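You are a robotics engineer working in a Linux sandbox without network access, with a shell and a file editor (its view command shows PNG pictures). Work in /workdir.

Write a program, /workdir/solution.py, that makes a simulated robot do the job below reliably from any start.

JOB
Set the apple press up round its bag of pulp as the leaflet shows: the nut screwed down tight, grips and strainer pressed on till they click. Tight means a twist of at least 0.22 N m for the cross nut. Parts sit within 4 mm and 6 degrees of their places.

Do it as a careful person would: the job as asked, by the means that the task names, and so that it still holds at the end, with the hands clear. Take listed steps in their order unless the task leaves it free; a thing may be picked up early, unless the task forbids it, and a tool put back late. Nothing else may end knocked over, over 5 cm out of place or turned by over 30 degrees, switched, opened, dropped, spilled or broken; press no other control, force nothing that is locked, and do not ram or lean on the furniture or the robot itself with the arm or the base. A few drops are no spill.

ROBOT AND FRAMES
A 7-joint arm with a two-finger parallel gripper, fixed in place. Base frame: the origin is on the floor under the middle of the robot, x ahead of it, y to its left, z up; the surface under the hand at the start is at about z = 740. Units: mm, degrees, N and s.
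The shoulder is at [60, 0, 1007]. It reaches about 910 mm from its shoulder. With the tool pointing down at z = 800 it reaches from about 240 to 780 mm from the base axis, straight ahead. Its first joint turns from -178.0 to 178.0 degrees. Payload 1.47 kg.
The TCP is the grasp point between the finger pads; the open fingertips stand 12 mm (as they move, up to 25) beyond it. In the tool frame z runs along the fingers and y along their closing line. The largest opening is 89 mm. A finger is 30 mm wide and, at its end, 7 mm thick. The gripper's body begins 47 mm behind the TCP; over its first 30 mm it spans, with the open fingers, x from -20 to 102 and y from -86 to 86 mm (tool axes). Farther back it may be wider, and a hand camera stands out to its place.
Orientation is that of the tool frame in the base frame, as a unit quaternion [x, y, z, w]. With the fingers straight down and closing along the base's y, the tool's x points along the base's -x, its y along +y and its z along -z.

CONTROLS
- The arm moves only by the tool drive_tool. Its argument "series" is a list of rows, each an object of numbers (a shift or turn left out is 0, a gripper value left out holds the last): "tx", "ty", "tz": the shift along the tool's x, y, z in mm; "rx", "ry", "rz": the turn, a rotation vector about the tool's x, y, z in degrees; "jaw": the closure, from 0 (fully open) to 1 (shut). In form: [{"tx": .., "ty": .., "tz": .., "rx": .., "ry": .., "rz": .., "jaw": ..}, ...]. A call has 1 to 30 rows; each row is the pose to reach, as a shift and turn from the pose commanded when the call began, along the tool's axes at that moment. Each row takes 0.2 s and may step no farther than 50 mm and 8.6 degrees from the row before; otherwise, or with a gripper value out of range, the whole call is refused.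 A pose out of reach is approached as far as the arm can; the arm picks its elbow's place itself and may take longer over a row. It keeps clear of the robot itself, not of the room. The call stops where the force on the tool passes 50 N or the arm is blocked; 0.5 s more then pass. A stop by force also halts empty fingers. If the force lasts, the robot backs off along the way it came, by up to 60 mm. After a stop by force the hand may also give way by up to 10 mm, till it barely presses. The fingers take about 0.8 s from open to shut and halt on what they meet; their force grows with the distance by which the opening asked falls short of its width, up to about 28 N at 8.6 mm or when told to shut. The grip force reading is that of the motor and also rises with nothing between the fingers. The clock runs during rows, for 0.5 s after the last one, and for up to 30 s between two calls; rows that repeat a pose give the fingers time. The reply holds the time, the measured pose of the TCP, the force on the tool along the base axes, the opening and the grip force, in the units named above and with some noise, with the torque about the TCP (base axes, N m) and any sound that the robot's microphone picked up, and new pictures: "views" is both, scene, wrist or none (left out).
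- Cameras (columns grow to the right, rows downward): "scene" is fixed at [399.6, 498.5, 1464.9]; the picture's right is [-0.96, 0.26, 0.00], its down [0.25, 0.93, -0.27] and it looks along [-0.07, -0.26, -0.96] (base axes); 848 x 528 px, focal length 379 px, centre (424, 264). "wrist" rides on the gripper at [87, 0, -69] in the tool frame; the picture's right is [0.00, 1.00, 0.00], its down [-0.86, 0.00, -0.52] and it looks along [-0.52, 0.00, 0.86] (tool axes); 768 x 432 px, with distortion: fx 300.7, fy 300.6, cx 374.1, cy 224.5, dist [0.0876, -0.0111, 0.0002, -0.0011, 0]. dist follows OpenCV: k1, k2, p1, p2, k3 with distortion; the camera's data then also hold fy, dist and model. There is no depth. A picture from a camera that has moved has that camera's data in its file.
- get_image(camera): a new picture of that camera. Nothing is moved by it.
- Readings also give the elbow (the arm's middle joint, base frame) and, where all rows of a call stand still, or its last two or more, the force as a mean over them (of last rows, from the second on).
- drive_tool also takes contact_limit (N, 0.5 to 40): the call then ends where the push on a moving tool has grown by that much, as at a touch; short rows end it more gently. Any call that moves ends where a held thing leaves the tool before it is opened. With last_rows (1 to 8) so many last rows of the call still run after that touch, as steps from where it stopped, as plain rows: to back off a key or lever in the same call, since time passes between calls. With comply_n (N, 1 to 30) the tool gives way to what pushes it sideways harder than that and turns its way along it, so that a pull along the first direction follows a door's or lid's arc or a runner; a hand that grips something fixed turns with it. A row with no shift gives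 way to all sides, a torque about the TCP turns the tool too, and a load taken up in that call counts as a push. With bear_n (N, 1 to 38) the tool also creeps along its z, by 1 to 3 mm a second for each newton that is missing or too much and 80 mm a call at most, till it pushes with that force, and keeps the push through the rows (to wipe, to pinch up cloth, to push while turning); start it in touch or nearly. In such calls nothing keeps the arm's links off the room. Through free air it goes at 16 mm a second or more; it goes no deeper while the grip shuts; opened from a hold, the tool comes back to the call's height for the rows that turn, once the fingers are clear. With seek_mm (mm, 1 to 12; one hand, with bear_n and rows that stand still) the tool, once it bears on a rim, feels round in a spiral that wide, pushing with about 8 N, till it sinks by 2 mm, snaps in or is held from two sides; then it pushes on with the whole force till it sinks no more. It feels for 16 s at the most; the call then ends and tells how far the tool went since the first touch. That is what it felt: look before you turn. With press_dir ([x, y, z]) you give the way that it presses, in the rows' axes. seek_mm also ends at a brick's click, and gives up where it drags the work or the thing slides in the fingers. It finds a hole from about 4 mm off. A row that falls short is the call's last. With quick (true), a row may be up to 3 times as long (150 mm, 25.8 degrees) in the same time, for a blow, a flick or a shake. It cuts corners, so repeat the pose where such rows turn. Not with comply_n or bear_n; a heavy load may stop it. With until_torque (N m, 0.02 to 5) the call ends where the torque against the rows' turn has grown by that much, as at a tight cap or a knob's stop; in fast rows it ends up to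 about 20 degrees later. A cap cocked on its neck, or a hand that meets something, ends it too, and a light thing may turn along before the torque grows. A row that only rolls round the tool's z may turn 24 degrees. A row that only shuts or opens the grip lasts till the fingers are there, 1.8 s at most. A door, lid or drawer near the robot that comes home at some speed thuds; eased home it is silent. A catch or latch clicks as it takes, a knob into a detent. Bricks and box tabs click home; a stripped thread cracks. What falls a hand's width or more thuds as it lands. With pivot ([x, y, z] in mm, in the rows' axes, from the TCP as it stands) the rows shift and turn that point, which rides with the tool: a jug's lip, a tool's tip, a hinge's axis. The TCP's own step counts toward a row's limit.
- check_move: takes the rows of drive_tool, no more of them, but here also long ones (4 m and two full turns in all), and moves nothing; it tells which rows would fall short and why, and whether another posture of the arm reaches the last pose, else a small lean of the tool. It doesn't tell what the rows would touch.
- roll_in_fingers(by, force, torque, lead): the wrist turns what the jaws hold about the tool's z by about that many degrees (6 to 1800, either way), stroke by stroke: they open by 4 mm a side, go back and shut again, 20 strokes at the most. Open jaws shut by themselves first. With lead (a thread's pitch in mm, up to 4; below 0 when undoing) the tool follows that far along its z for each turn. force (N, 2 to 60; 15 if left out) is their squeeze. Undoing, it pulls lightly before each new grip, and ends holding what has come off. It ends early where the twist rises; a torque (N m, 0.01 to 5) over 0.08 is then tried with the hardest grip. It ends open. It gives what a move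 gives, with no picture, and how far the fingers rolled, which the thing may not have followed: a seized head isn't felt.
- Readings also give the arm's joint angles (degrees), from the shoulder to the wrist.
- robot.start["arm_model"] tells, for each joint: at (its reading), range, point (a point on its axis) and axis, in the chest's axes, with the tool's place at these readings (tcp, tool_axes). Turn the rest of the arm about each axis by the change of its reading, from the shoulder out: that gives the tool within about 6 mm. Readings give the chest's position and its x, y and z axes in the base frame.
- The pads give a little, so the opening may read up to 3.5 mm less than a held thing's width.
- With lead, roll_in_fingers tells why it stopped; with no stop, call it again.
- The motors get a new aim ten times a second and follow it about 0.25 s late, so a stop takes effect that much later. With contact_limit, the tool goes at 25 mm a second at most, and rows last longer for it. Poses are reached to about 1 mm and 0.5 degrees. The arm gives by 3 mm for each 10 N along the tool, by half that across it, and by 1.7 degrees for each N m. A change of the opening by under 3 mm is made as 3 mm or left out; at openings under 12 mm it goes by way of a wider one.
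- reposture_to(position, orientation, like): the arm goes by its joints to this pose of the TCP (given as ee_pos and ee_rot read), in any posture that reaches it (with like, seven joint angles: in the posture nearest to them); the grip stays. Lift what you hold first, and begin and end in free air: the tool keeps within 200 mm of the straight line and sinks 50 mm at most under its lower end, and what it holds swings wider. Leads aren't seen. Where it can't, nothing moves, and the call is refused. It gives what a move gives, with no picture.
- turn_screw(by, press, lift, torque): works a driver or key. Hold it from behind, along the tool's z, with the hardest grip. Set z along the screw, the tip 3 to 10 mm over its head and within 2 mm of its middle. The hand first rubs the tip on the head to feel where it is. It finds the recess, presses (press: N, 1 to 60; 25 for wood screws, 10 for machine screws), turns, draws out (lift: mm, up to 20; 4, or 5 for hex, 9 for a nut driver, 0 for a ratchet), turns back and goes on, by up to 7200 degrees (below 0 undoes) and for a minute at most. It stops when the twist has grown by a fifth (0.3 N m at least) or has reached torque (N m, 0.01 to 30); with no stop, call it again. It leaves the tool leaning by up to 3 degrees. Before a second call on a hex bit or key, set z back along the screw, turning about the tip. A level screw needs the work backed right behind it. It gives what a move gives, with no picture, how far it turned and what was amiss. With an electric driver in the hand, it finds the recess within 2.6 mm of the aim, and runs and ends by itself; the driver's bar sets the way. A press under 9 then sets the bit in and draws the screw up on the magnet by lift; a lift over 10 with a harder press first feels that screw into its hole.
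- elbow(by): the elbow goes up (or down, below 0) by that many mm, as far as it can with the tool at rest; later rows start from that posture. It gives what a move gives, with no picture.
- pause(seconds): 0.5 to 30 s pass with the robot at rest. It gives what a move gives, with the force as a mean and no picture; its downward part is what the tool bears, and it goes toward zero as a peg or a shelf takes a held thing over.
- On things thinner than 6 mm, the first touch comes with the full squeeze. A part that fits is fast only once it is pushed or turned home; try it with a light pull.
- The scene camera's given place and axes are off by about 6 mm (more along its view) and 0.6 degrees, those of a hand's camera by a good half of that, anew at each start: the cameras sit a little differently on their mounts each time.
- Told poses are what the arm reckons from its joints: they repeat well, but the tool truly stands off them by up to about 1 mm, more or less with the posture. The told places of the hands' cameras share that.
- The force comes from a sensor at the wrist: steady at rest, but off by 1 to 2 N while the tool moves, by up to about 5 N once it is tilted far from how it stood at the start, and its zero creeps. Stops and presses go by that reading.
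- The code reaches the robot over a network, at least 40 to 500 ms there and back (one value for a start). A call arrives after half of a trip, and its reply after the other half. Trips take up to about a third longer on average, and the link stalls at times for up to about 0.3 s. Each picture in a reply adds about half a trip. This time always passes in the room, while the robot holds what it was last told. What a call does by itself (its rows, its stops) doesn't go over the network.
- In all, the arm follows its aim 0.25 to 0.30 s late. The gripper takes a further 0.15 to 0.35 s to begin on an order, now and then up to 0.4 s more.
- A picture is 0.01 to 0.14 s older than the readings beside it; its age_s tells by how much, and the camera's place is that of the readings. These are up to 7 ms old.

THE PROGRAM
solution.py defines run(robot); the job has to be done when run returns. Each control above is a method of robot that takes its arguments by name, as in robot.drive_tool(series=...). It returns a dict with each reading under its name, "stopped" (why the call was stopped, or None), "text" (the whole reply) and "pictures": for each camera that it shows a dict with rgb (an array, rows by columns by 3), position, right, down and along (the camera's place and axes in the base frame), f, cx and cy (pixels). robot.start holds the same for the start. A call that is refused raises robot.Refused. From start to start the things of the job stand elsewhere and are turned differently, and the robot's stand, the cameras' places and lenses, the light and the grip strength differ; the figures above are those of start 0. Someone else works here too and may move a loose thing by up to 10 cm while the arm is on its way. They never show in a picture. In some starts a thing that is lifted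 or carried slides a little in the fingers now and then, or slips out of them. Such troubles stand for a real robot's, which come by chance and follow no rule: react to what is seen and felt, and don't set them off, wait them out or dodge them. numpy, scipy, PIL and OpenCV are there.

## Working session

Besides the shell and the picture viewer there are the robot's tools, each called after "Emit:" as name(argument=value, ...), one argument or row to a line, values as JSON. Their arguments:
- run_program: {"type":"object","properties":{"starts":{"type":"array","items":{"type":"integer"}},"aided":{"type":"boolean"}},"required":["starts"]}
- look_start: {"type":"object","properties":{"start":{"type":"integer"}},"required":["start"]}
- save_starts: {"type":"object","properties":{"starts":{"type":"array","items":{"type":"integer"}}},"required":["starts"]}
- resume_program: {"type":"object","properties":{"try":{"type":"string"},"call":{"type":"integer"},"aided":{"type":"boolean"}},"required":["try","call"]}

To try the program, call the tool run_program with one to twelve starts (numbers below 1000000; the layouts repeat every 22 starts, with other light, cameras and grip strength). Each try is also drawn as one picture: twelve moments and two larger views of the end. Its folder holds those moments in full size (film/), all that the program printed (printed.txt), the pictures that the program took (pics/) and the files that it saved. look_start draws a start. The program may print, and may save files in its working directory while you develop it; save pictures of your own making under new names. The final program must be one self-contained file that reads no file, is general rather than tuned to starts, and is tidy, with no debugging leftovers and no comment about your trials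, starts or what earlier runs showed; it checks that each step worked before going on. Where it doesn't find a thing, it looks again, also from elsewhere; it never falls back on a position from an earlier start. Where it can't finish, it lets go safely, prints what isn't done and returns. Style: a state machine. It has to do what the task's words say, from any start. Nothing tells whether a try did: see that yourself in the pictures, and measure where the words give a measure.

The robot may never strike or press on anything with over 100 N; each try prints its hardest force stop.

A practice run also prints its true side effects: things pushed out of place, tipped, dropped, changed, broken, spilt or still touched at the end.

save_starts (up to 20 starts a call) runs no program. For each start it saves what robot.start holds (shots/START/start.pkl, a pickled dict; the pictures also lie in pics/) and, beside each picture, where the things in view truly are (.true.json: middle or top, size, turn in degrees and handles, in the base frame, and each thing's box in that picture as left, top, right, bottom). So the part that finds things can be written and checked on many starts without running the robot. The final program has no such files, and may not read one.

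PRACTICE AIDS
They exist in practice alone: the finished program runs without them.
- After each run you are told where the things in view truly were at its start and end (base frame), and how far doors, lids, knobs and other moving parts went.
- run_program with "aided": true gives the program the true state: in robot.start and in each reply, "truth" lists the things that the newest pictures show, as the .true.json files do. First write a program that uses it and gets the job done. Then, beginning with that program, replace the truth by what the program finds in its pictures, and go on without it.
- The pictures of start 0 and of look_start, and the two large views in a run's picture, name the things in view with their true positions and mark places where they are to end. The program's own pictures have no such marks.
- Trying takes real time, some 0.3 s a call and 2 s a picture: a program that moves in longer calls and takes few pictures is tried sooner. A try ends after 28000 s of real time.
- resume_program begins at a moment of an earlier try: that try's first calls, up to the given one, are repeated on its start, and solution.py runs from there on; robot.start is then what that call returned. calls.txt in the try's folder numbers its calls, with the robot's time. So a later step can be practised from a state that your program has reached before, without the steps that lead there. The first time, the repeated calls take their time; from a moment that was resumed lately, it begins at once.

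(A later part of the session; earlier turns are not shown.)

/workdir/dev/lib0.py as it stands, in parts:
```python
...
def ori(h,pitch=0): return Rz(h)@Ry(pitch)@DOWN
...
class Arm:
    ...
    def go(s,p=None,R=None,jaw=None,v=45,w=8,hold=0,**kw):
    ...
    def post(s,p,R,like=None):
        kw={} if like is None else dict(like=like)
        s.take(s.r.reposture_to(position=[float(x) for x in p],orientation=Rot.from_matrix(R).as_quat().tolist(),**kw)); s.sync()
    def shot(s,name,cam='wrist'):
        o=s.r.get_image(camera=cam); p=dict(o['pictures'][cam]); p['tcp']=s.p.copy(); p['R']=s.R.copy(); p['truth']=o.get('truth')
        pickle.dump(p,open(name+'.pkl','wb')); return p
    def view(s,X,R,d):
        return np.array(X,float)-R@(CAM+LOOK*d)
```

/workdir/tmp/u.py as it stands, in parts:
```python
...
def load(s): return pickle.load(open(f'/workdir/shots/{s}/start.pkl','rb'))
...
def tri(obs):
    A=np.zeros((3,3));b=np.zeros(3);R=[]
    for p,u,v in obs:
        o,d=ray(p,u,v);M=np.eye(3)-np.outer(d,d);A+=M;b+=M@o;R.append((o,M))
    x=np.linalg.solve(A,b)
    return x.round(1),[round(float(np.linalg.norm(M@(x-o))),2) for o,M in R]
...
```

View /workdir/tmp/a.png

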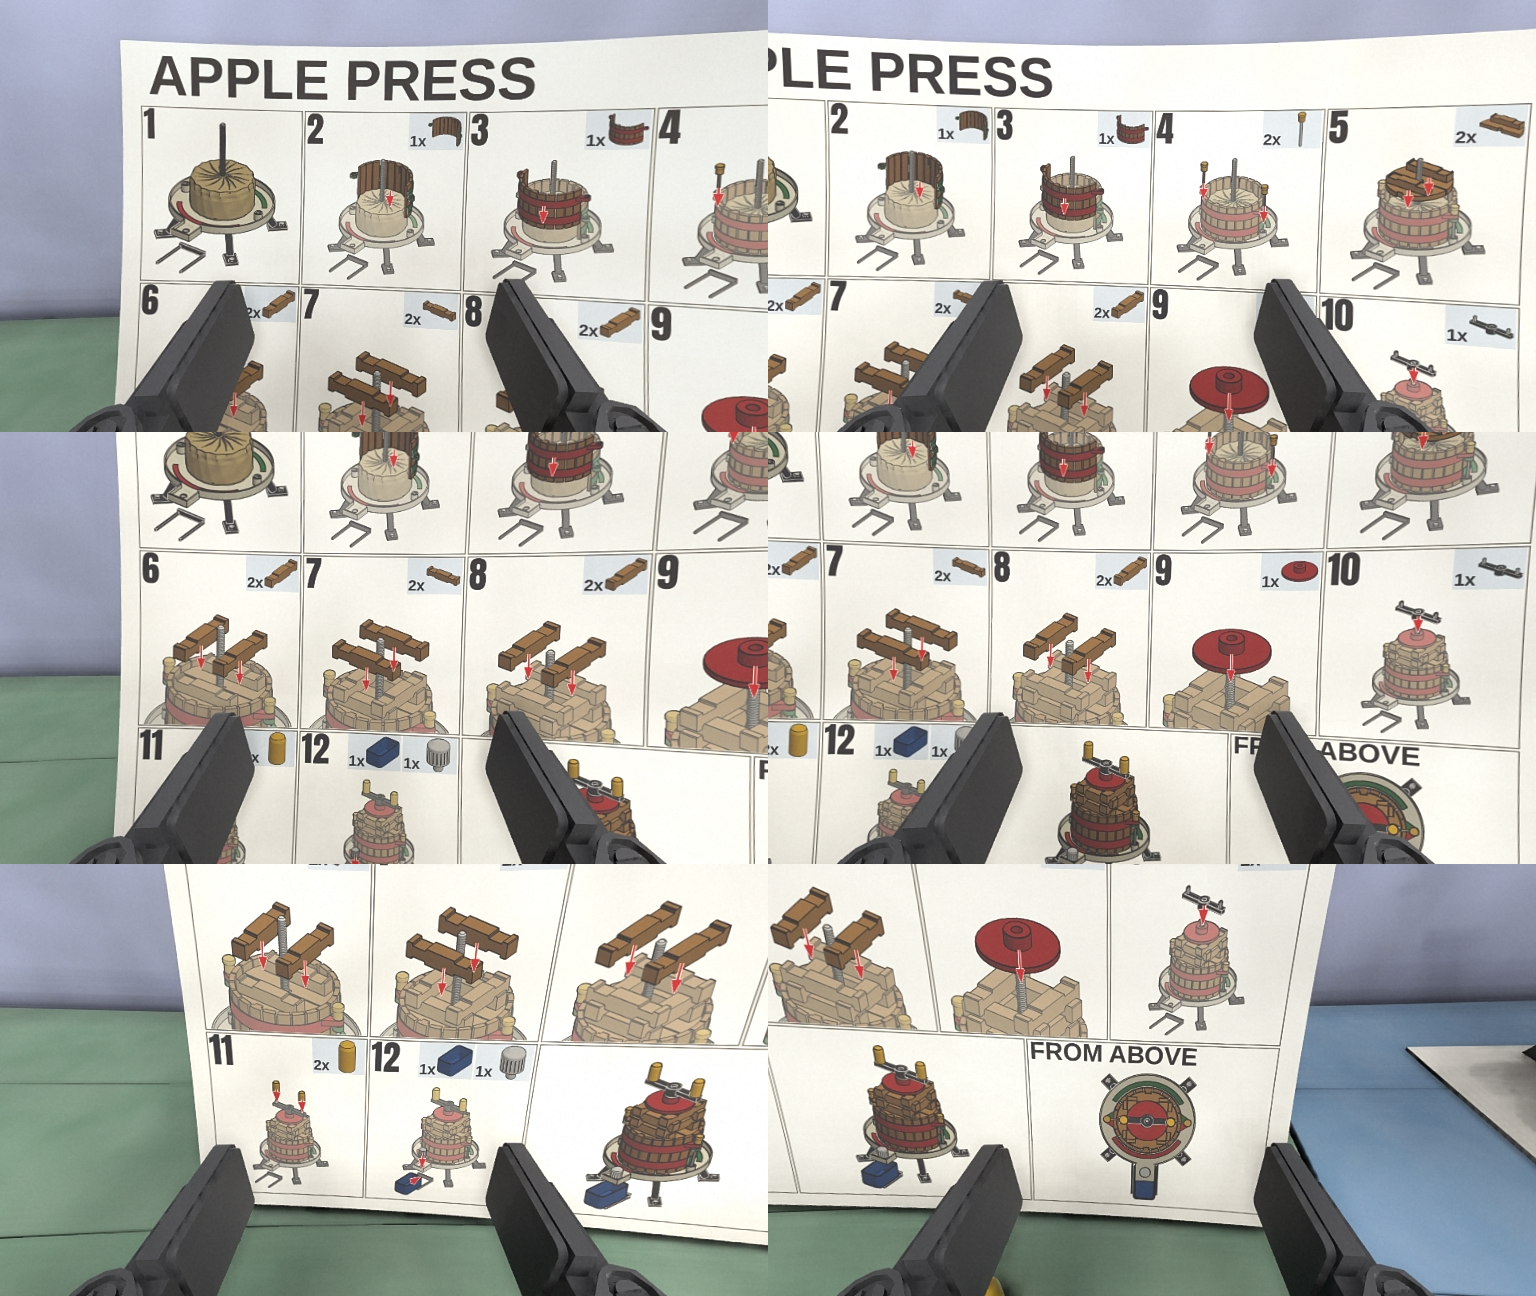

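View /workdir/tmp/b.png

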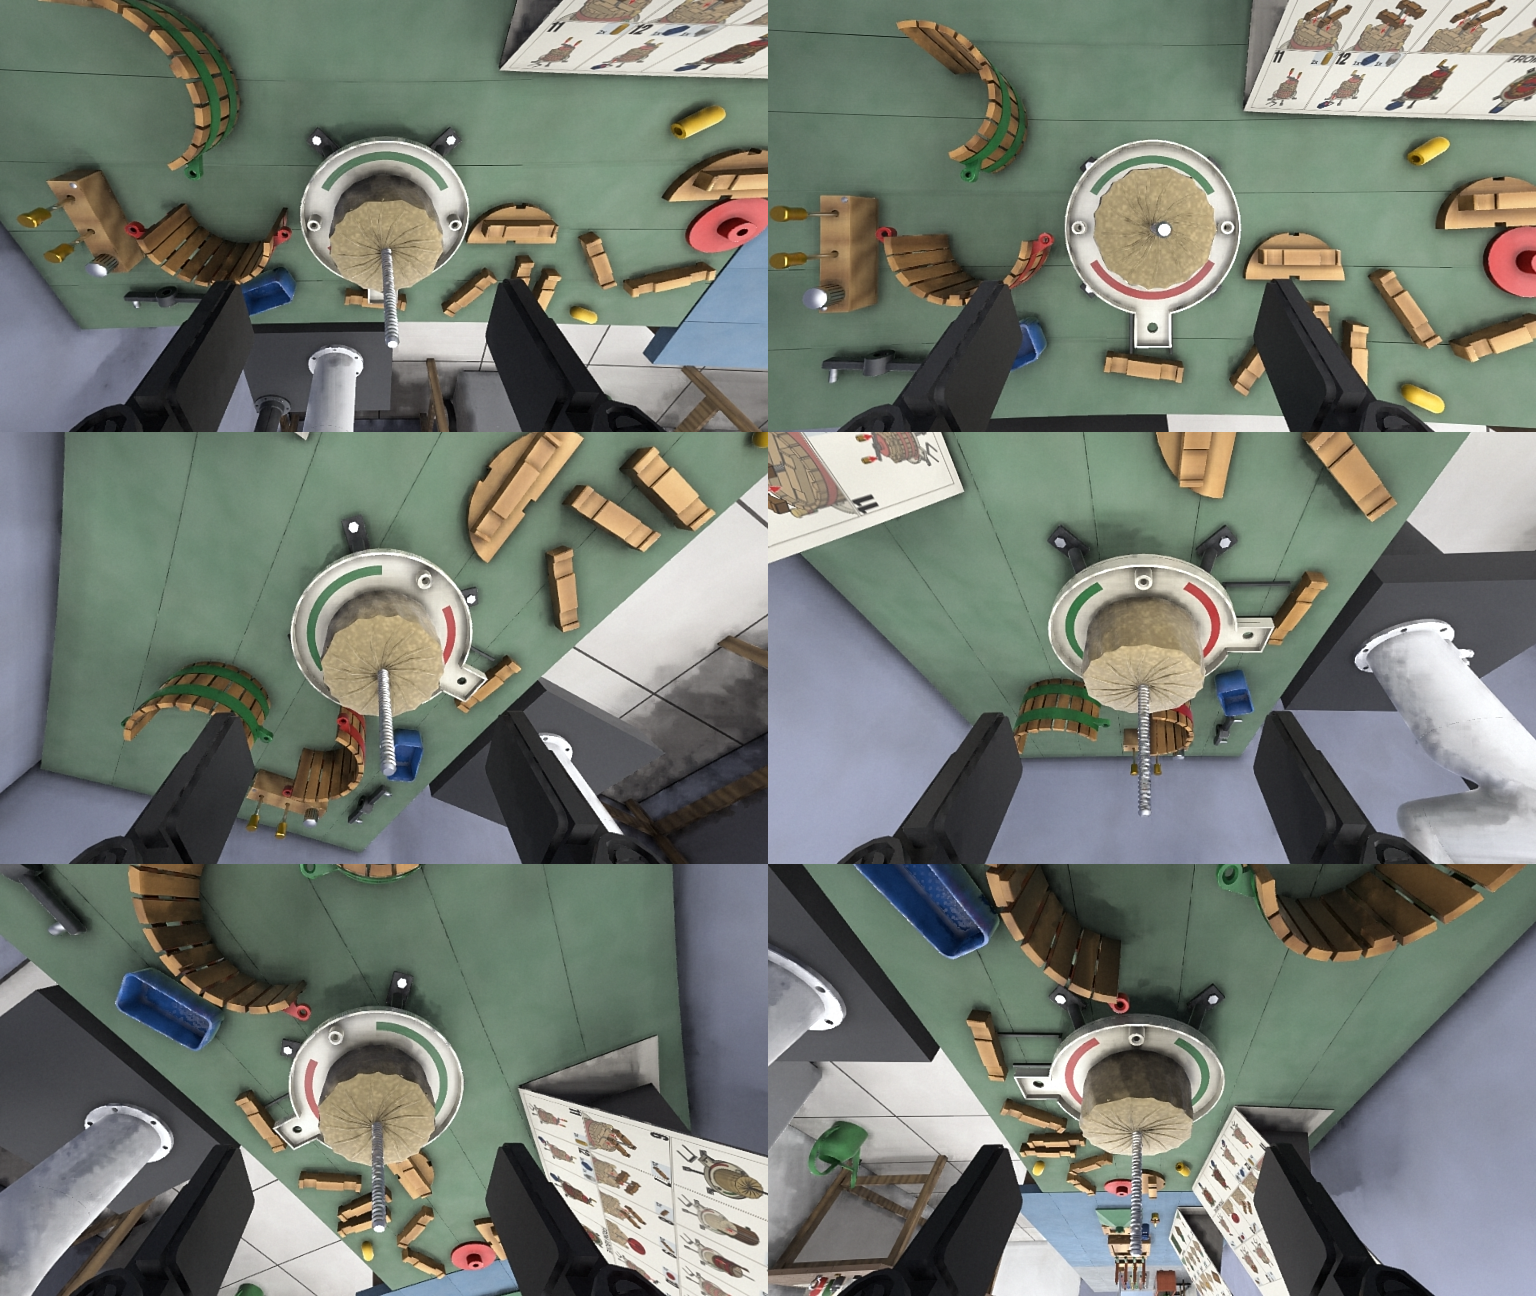

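```bash
cd /workdir/tmp; python3 -c "
from u import *
L=[pickle.load(open(f'../runs/005_start4/press{i}.pkl','rb')) for i in range(6)]
def T(n,*o): print(n,tri([(L[i],u-768*(i%2),v-432*(i//2)) for i,u,v in o]))
T('spindle top',(0,392,344),(1,1164,230),(2,389,772),(3,1145,813),(4,379,1228),(5,1136,1254))
T('sock -y',(0,456,226),(1,1226,228),(2,425,580),(3,1143,582))
T('sock +y',(0,314,225),(1,1078,228),(4,335,1037),(5,1136,1039))
T('hole',(1,1152,327),(2,462,681),(3,1248,635),(4,297,1129),(5,1038,1084))
T('bag',(0,386,250),(2,384,672),(3,1143,686),(4,377,1122),(5,1136,1133))
T('bolt',(0,450,141),(2,353,527),(3,1059,542))
T('red end',(2,447,608),(3,1188,587),(1,1209,264))
"
cd ..; cat > dev/e3.py <<'E'
def run(robot):
    a=Arm(robot)
    a.post([400,-300,1150],ori(180),like=[-40,0,0,80,0,80,-40])
    def tour(name,C,views,zs):
        for k,(h,pt,d) in enumerate(views):
            R=ori(h,pt); p=a.view(C,R,d); a.go([*a.cp[:2],max(zs,a.cp[2])]); a.go([*p[:2],max(zs,p[2])],R); a.go(p); print(name,k,p.round()); a.shot(f'{name}{k}')
    tour('half',[440,-324,765],[(180,31,190),(180,0,170),(100,0,180),(20,0,180),(20,-20,180)],860)
    tour('block',[324,-611,755],[(22,31,160),(22,0,150),(22,-20,170),(112,0,150)],850)
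    tour('thrust',[509,-507,755],[(112,31,170),(112,0,160),(30,-20,170)],850)
    tour('grip',[599,-518,752],[(30,0,160),(-20,0,160)],850)
    a.go([400,-300,1150],ori(180)); a.go([400,200,1150],ori(180))
    tour('red',[435,141,800],[(180,31,260),(180,0,260),(90,0,260),(270,0,260),(350,0,260)],1060)
    tour('green',[662,141,800],[(290,0,260),(200,0,260),(110,0,260),(110,31,260)],1060)
    tour('rack',[450,333,800],[(90,0,230),(90,31,210),(180,0,220),(270,0,210),(270,-25,220)],960)
    tour('nut',[280,297,755],[(270,0,190),(180,31,190),(180,0,230),(350,0,180)],960)
    tour('dish',[304,116,770],[(290,0,190),(290,31,190),(200,0,220),(110,0,200)],960)
    tour('spout',[345,-85,800],[(90,0,190),(90,-25,200),(20,0,190),(90,31,190)],1060)
    a.go([*a.cp[:2],1150])
E
cat dev/lib0.py dev/e3.py > solution.py
```

```text
spindle top (array([ 484.4, -100.5, 1020.3]), [0.51, 0.65, 0.58, 2.08, 1.01, 1.87])
sock -y (array([ 485.9, -200.1,  824.8]), [3.05, 2.39, 2.24, 2.5])
sock +y (array([ 4.831e+02, -5.000e-01,  8.271e+02]), [1.65, 0.9, 0.28, 2.21])
hole (array([ 345.8, -100.6,  808.2]), [0.8, 2.12, 3.37, 1.96, 3.89])
bag (array([ 484.7, -100.2,  887.1]), [0.74, 1.43, 3.1, 1.87, 4.82])
bolt (array([ 584.8, -197. ,  749.3]), [4.33, 0.97, 3.55])
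red end (array([ 435.6, -180.4,  805.2]), [1.42, 1.91, 2.35])
```

Emit:
run_program(
  starts=[4],
  aided=true,
)

```text
start 4: the program ran to its end; ended at 256 s after 164 calls; force stops 2, the hardest at 71 N; side effects: none; picture: runs/006_start4/film.png
truly, at the start (base frame, mm): half plate middle [440.0, -324.0, 758.0], turned -90.0 degrees; half plate middle [566.0, -327.0, 758.0], turned -86.0 degrees; press block middle [269.0, -90.0, 752.0], turned -98.0 degrees; press block middle [286.0, -270.0, 752.0], turned -36.0 degrees; press block middle [308.0, -360.0, 752.0], turned 2.0 degrees; press block middle [279.0, -408.0, 752.0], turned -4.0 degrees; press block middle [364.0, -482.0, 752.0], turned 33.0 degrees; press block middle [324.0, -611.0, 752.0], turned -68.0 degrees; thrust plate middle [509.0, -507.0, 753.0], turned -91.0 degrees; blue juice dish middle [304.0, 116.0, 762.0], turned 22.0 degrees; green basket half middle [662.0, 141.0, 792.0], turned -161.0 degrees; red basket half middle [435.0, 141.0, 792.0], turned 88.0 degrees; basket pin middle [449.0, 333.0, 795.0], turned -90.0 degrees; basket pin middle [504.0, 333.0, 795.0], turned -90.0 degrees; cross nut middle [280.0, 297.0, 755.0], turned -94.0 degrees; outlet strainer middle [395.0, 333.0, 791.0], turned -90.0 degrees
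truly, at the end (base frame, mm): half plate middle [440.0, -324.0, 758.0], turned -90.0 degrees; half plate middle [566.0, -327.0, 758.0], turned -86.0 degrees; press block middle [269.0, -90.0, 752.0], turned -98.0 degrees; press block middle [286.0, -270.0, 752.0], turned -36.0 degrees; press block middle [308.0, -360.0, 752.0], turned 2.0 degrees; press block middle [279.0, -408.0, 752.0], turned -4.0 degrees; press block middle [364.0, -482.0, 752.0], turned 33.0 degrees; press block middle [324.0, -611.0, 752.0], turned -68.0 degrees; thrust plate middle [509.0, -507.0, 753.0], turned -91.0 degrees; blue juice dish middle [304.0, 116.0, 762.0], turned 22.0 degrees; green basket half middle [662.0, 141.0, 792.0], turned -161.0 degrees; red basket half middle [435.0, 141.0, 792.0], turned 88.0 degrees; basket pin middle [449.0, 333.0, 795.0], turned -90.0 degrees; basket pin middle [504.0, 333.0, 795.0], turned -90.0 degrees; cross nut middle [280.0, 297.0, 755.0], turned -94.0 degrees; outlet strainer middle [395.0, 333.0, 791.0], turned -90.0 degrees
176]  
  short t 132.0 p [484.8, 160.3, 1057.8] F [0.2, 0.0, -0.5] T [0.0, 0.04, 0.01] w 88.8 0.2 j [-122, -99, 30, 99, 91, 150, 175]  
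green 1 [707. 157. 953.]
green 2 [678.  96. 953.]
green 3 [649. 177. 956.]
rack 0 [450. 301. 928.]
  short t 155.3 p [452.3, 335.4, 963.5] F [-0.1, -0.4, 0.6] T [0.08, -0.01, 0.0] w 88.8 0.1 j [-93, -98, 51, 81, 78, 129, 88] stopped in row 4: the arm was blocked; the commanded pose is now the measured one 
  short t 157.6 p [454.4, 340.3, 934.6] F [0.4, 0.2, 0.2] T [-0.02, 0.06, -0.01] w 88.8 0.0 j [-91, -100, 53, 84, 80, 127, 90] stopped in row 2: the arm was blocked; the commanded pose is now the measured one 
rack 1 [450. 371. 906.]
rack 2 [477. 333. 919.]
rack 3 [450. 355. 911.]
  short t 174.3 p [452.9, 375.1, 967.8] F [-0.4, -2.6, 1.1] T [0.33, 0.0, 0.05] w 88.8 0.0 j [-89, -91, 58, 82, 81, 122, -88] stopped in row 4: the force on the tool passed its limit at 71 N (the readings are from after the stop); the commanded pose is now the measured one 
  short t 175.8 p [458.5, 381.6, 930.4] F [0.0, -1.1, 0.2] T [0.09, 0.01, 0.0] w 88.8 0.1 j [-86, -94, 61, 90, 87, 118, -86] stopped in row 2: the force on the tool passed its limit at 54 N (the readings are from after the stop); the commanded pose is now the measured one 
rack 4 [450. 408. 897.]
  short t 177.6 p [458.8, 379.8, 957.0] F [-0.6, -6.8, -4.0] T [0.03, -0.07, 0.2] w 88.8 0.0 j [-87, -91, 59, 86, 84, 120, -86]  
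  short t 179.5 p [279.2, 310.0, 962.7] F [0.2, -0.3, 0.6] T [0.05, 0.05, 0.0] w 88.8 0.0 j [-62, -105, 48, 127, 77, 133, -98]  
  short t 181.0 p [279.6, 308.8, 898.5] F [0.7, 0.1, 0.1] T [-0.01, 0.12, 0.01] w 88.8 0.1 j [-59, -116, 54, 133, 87, 133, -95]  
nut 0 [280. 308. 849.]
  short t 184.7 p [268.7, 305.5, 960.1] F [1.2, 0.1, -0.8] T [0.0, 0.16, 0.02] w 88.8 0.1 j [-59, -116, 43, 137, 83, 133, -70]  
  short t 185.9 p [268.8, 305.5, 960.0] F [0.7, 0.1, -0.5] T [-0.01, 0.1, 0.01] w 88.8 0.1 j [-59, -116, 43, 137, 83, 133, -70]  
nut 1 [242. 297. 841.]
nut 2 [312. 297. 883.]
  short t 200.8 p [274.5, 298.5, 906.1] F [0.2, -0.2, 0.3] T [0.04, 0.04, 0.01] w 88.8 0.1 j [-59, -116, 52, 134, 84, 134, -173]  
nut 3 [274. 298. 840.]
dish 0 [300. 127. 864.]
dish 1 [317.  80. 856.]
dish 2 [329. 125. 889.]
dish 3 [310. 100. 872.]
spout 0 [345. -96. 894.]
  short t 236.9 p [348.5, -143.0, 1060.1] F [1.7, 0.6, -0.7] T [-0.06, 0.23, 0.1] w 88.8 0.0 j [-108, -33, 50, 118, 36, 108, 26]  
spout 1 [ 345. -143.  886.]
spout 2 [334. -89. 894.]
spout 3 [345. -47. 886.]
```

```bash
cd /workdir/runs/006_start4; head -30 printed.txt | cut -c1-170 | grep short; python3 -c "
import pickle,cv2,numpy as np
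def L(n): return pickle.load(open(n+'.pkl','rb'))['rgb'][:,:,::-1]
def C(n): return cv2.resize(L(n)[90:330,184:568],None,fx=2,fy=2,interpolation=cv2.INTER_CUBIC)
def M(f,ns): 
    ims=[C(n) for n in ns.split()]
    cv2.imwrite('/workdir/tmp/'+f,np.vstack([np.hstack(ims[i:i+2]) for i in range(0,len(ims),2)]))
M('a.png','half0 half1 half2 half4 block0 block2')
M('b.png','red0 red1 red2 red3 green0 green2')
M('c.png','rack0 rack3 nut0 nut3 dish0 spout1')
"
```

```text
  short t 76.2 p [568.5, -515.8, 850.1] F [-0.1, 0.6, 0.3] T [-0.09, -0.02, 0.0] w 88.8 0.0 j [-44, 74, -20, 20, 25, 86, 99]  
  short t 77.3 p [569.4, -515.8, 847.6] F [0.1, 0.4, 0.1] T [-0.06, 0.02, 0.0] w 88.8 0.0 j [-44, 74, -20, 21, 25, 85, 99]  
  short t 80.4 p [570.0, -514.2, 850.4] F [0.2, -0.1, -0.8] T [0.02, 0.02, 0.0] w 88.8 0.0 j [-44, 76, -18, 17, 22, 87, 104]  
  short t 81.8 p [571.6, -515.0, 847.4] F [0.5, 0.6, -0.5] T [-0.08, 0.07, 0.0] w 88.8 0.0 j [-44, 74, -18, 20, 22, 85, 104]  
  short t 90.8 p [395.9, 199.6, 1150.0] F [0.3, 0.4, -0.2] T [-0.05, 0.04, 0.01] w 88.8 0.1 j [-13, -19, 35, 102, 11, 94, 20]  
  short t 115.7 p [434.8, 160.1, 1059.8] F [0.7, 0.2, -0.2] T [-0.03, 0.12, 0.0] w 88.8 0.0 j [-118, -101, 27, 106, 82, 154, 175]  
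  short t 116.8 p [434.2, 162.9, 1053.6] F [0.2, 0.0, -0.5] T [0.01, 0.04, 0.0] w 88.8 0.0 j [-120, -103, 25, 107, 84, 156, 176]  
  short t 126.6 p [478.8, 162.0, 1060.6] F [0.7, -1.1, -0.3] T [0.17, 0.11, 0.0] w 88.8 0.0 j [-118, -96, 33, 100, 87, 147, 176]  
  short t 127.8 p [480.6, 161.5, 1057.5] F [0.5, 0.0, -0.4] T [-0.01, 0.07, 0.0] w 88.8 0.1 j [-119, -98, 32, 100, 88, 148, 176]  
  short t 130.8 p [480.6, 161.8, 1059.4] F [0.4, 0.1, -0.1] T [-0.02, 0.06, 0.0] w 88.8 0.1 j [-119, -97, 32, 99, 88, 148, 176]  
```

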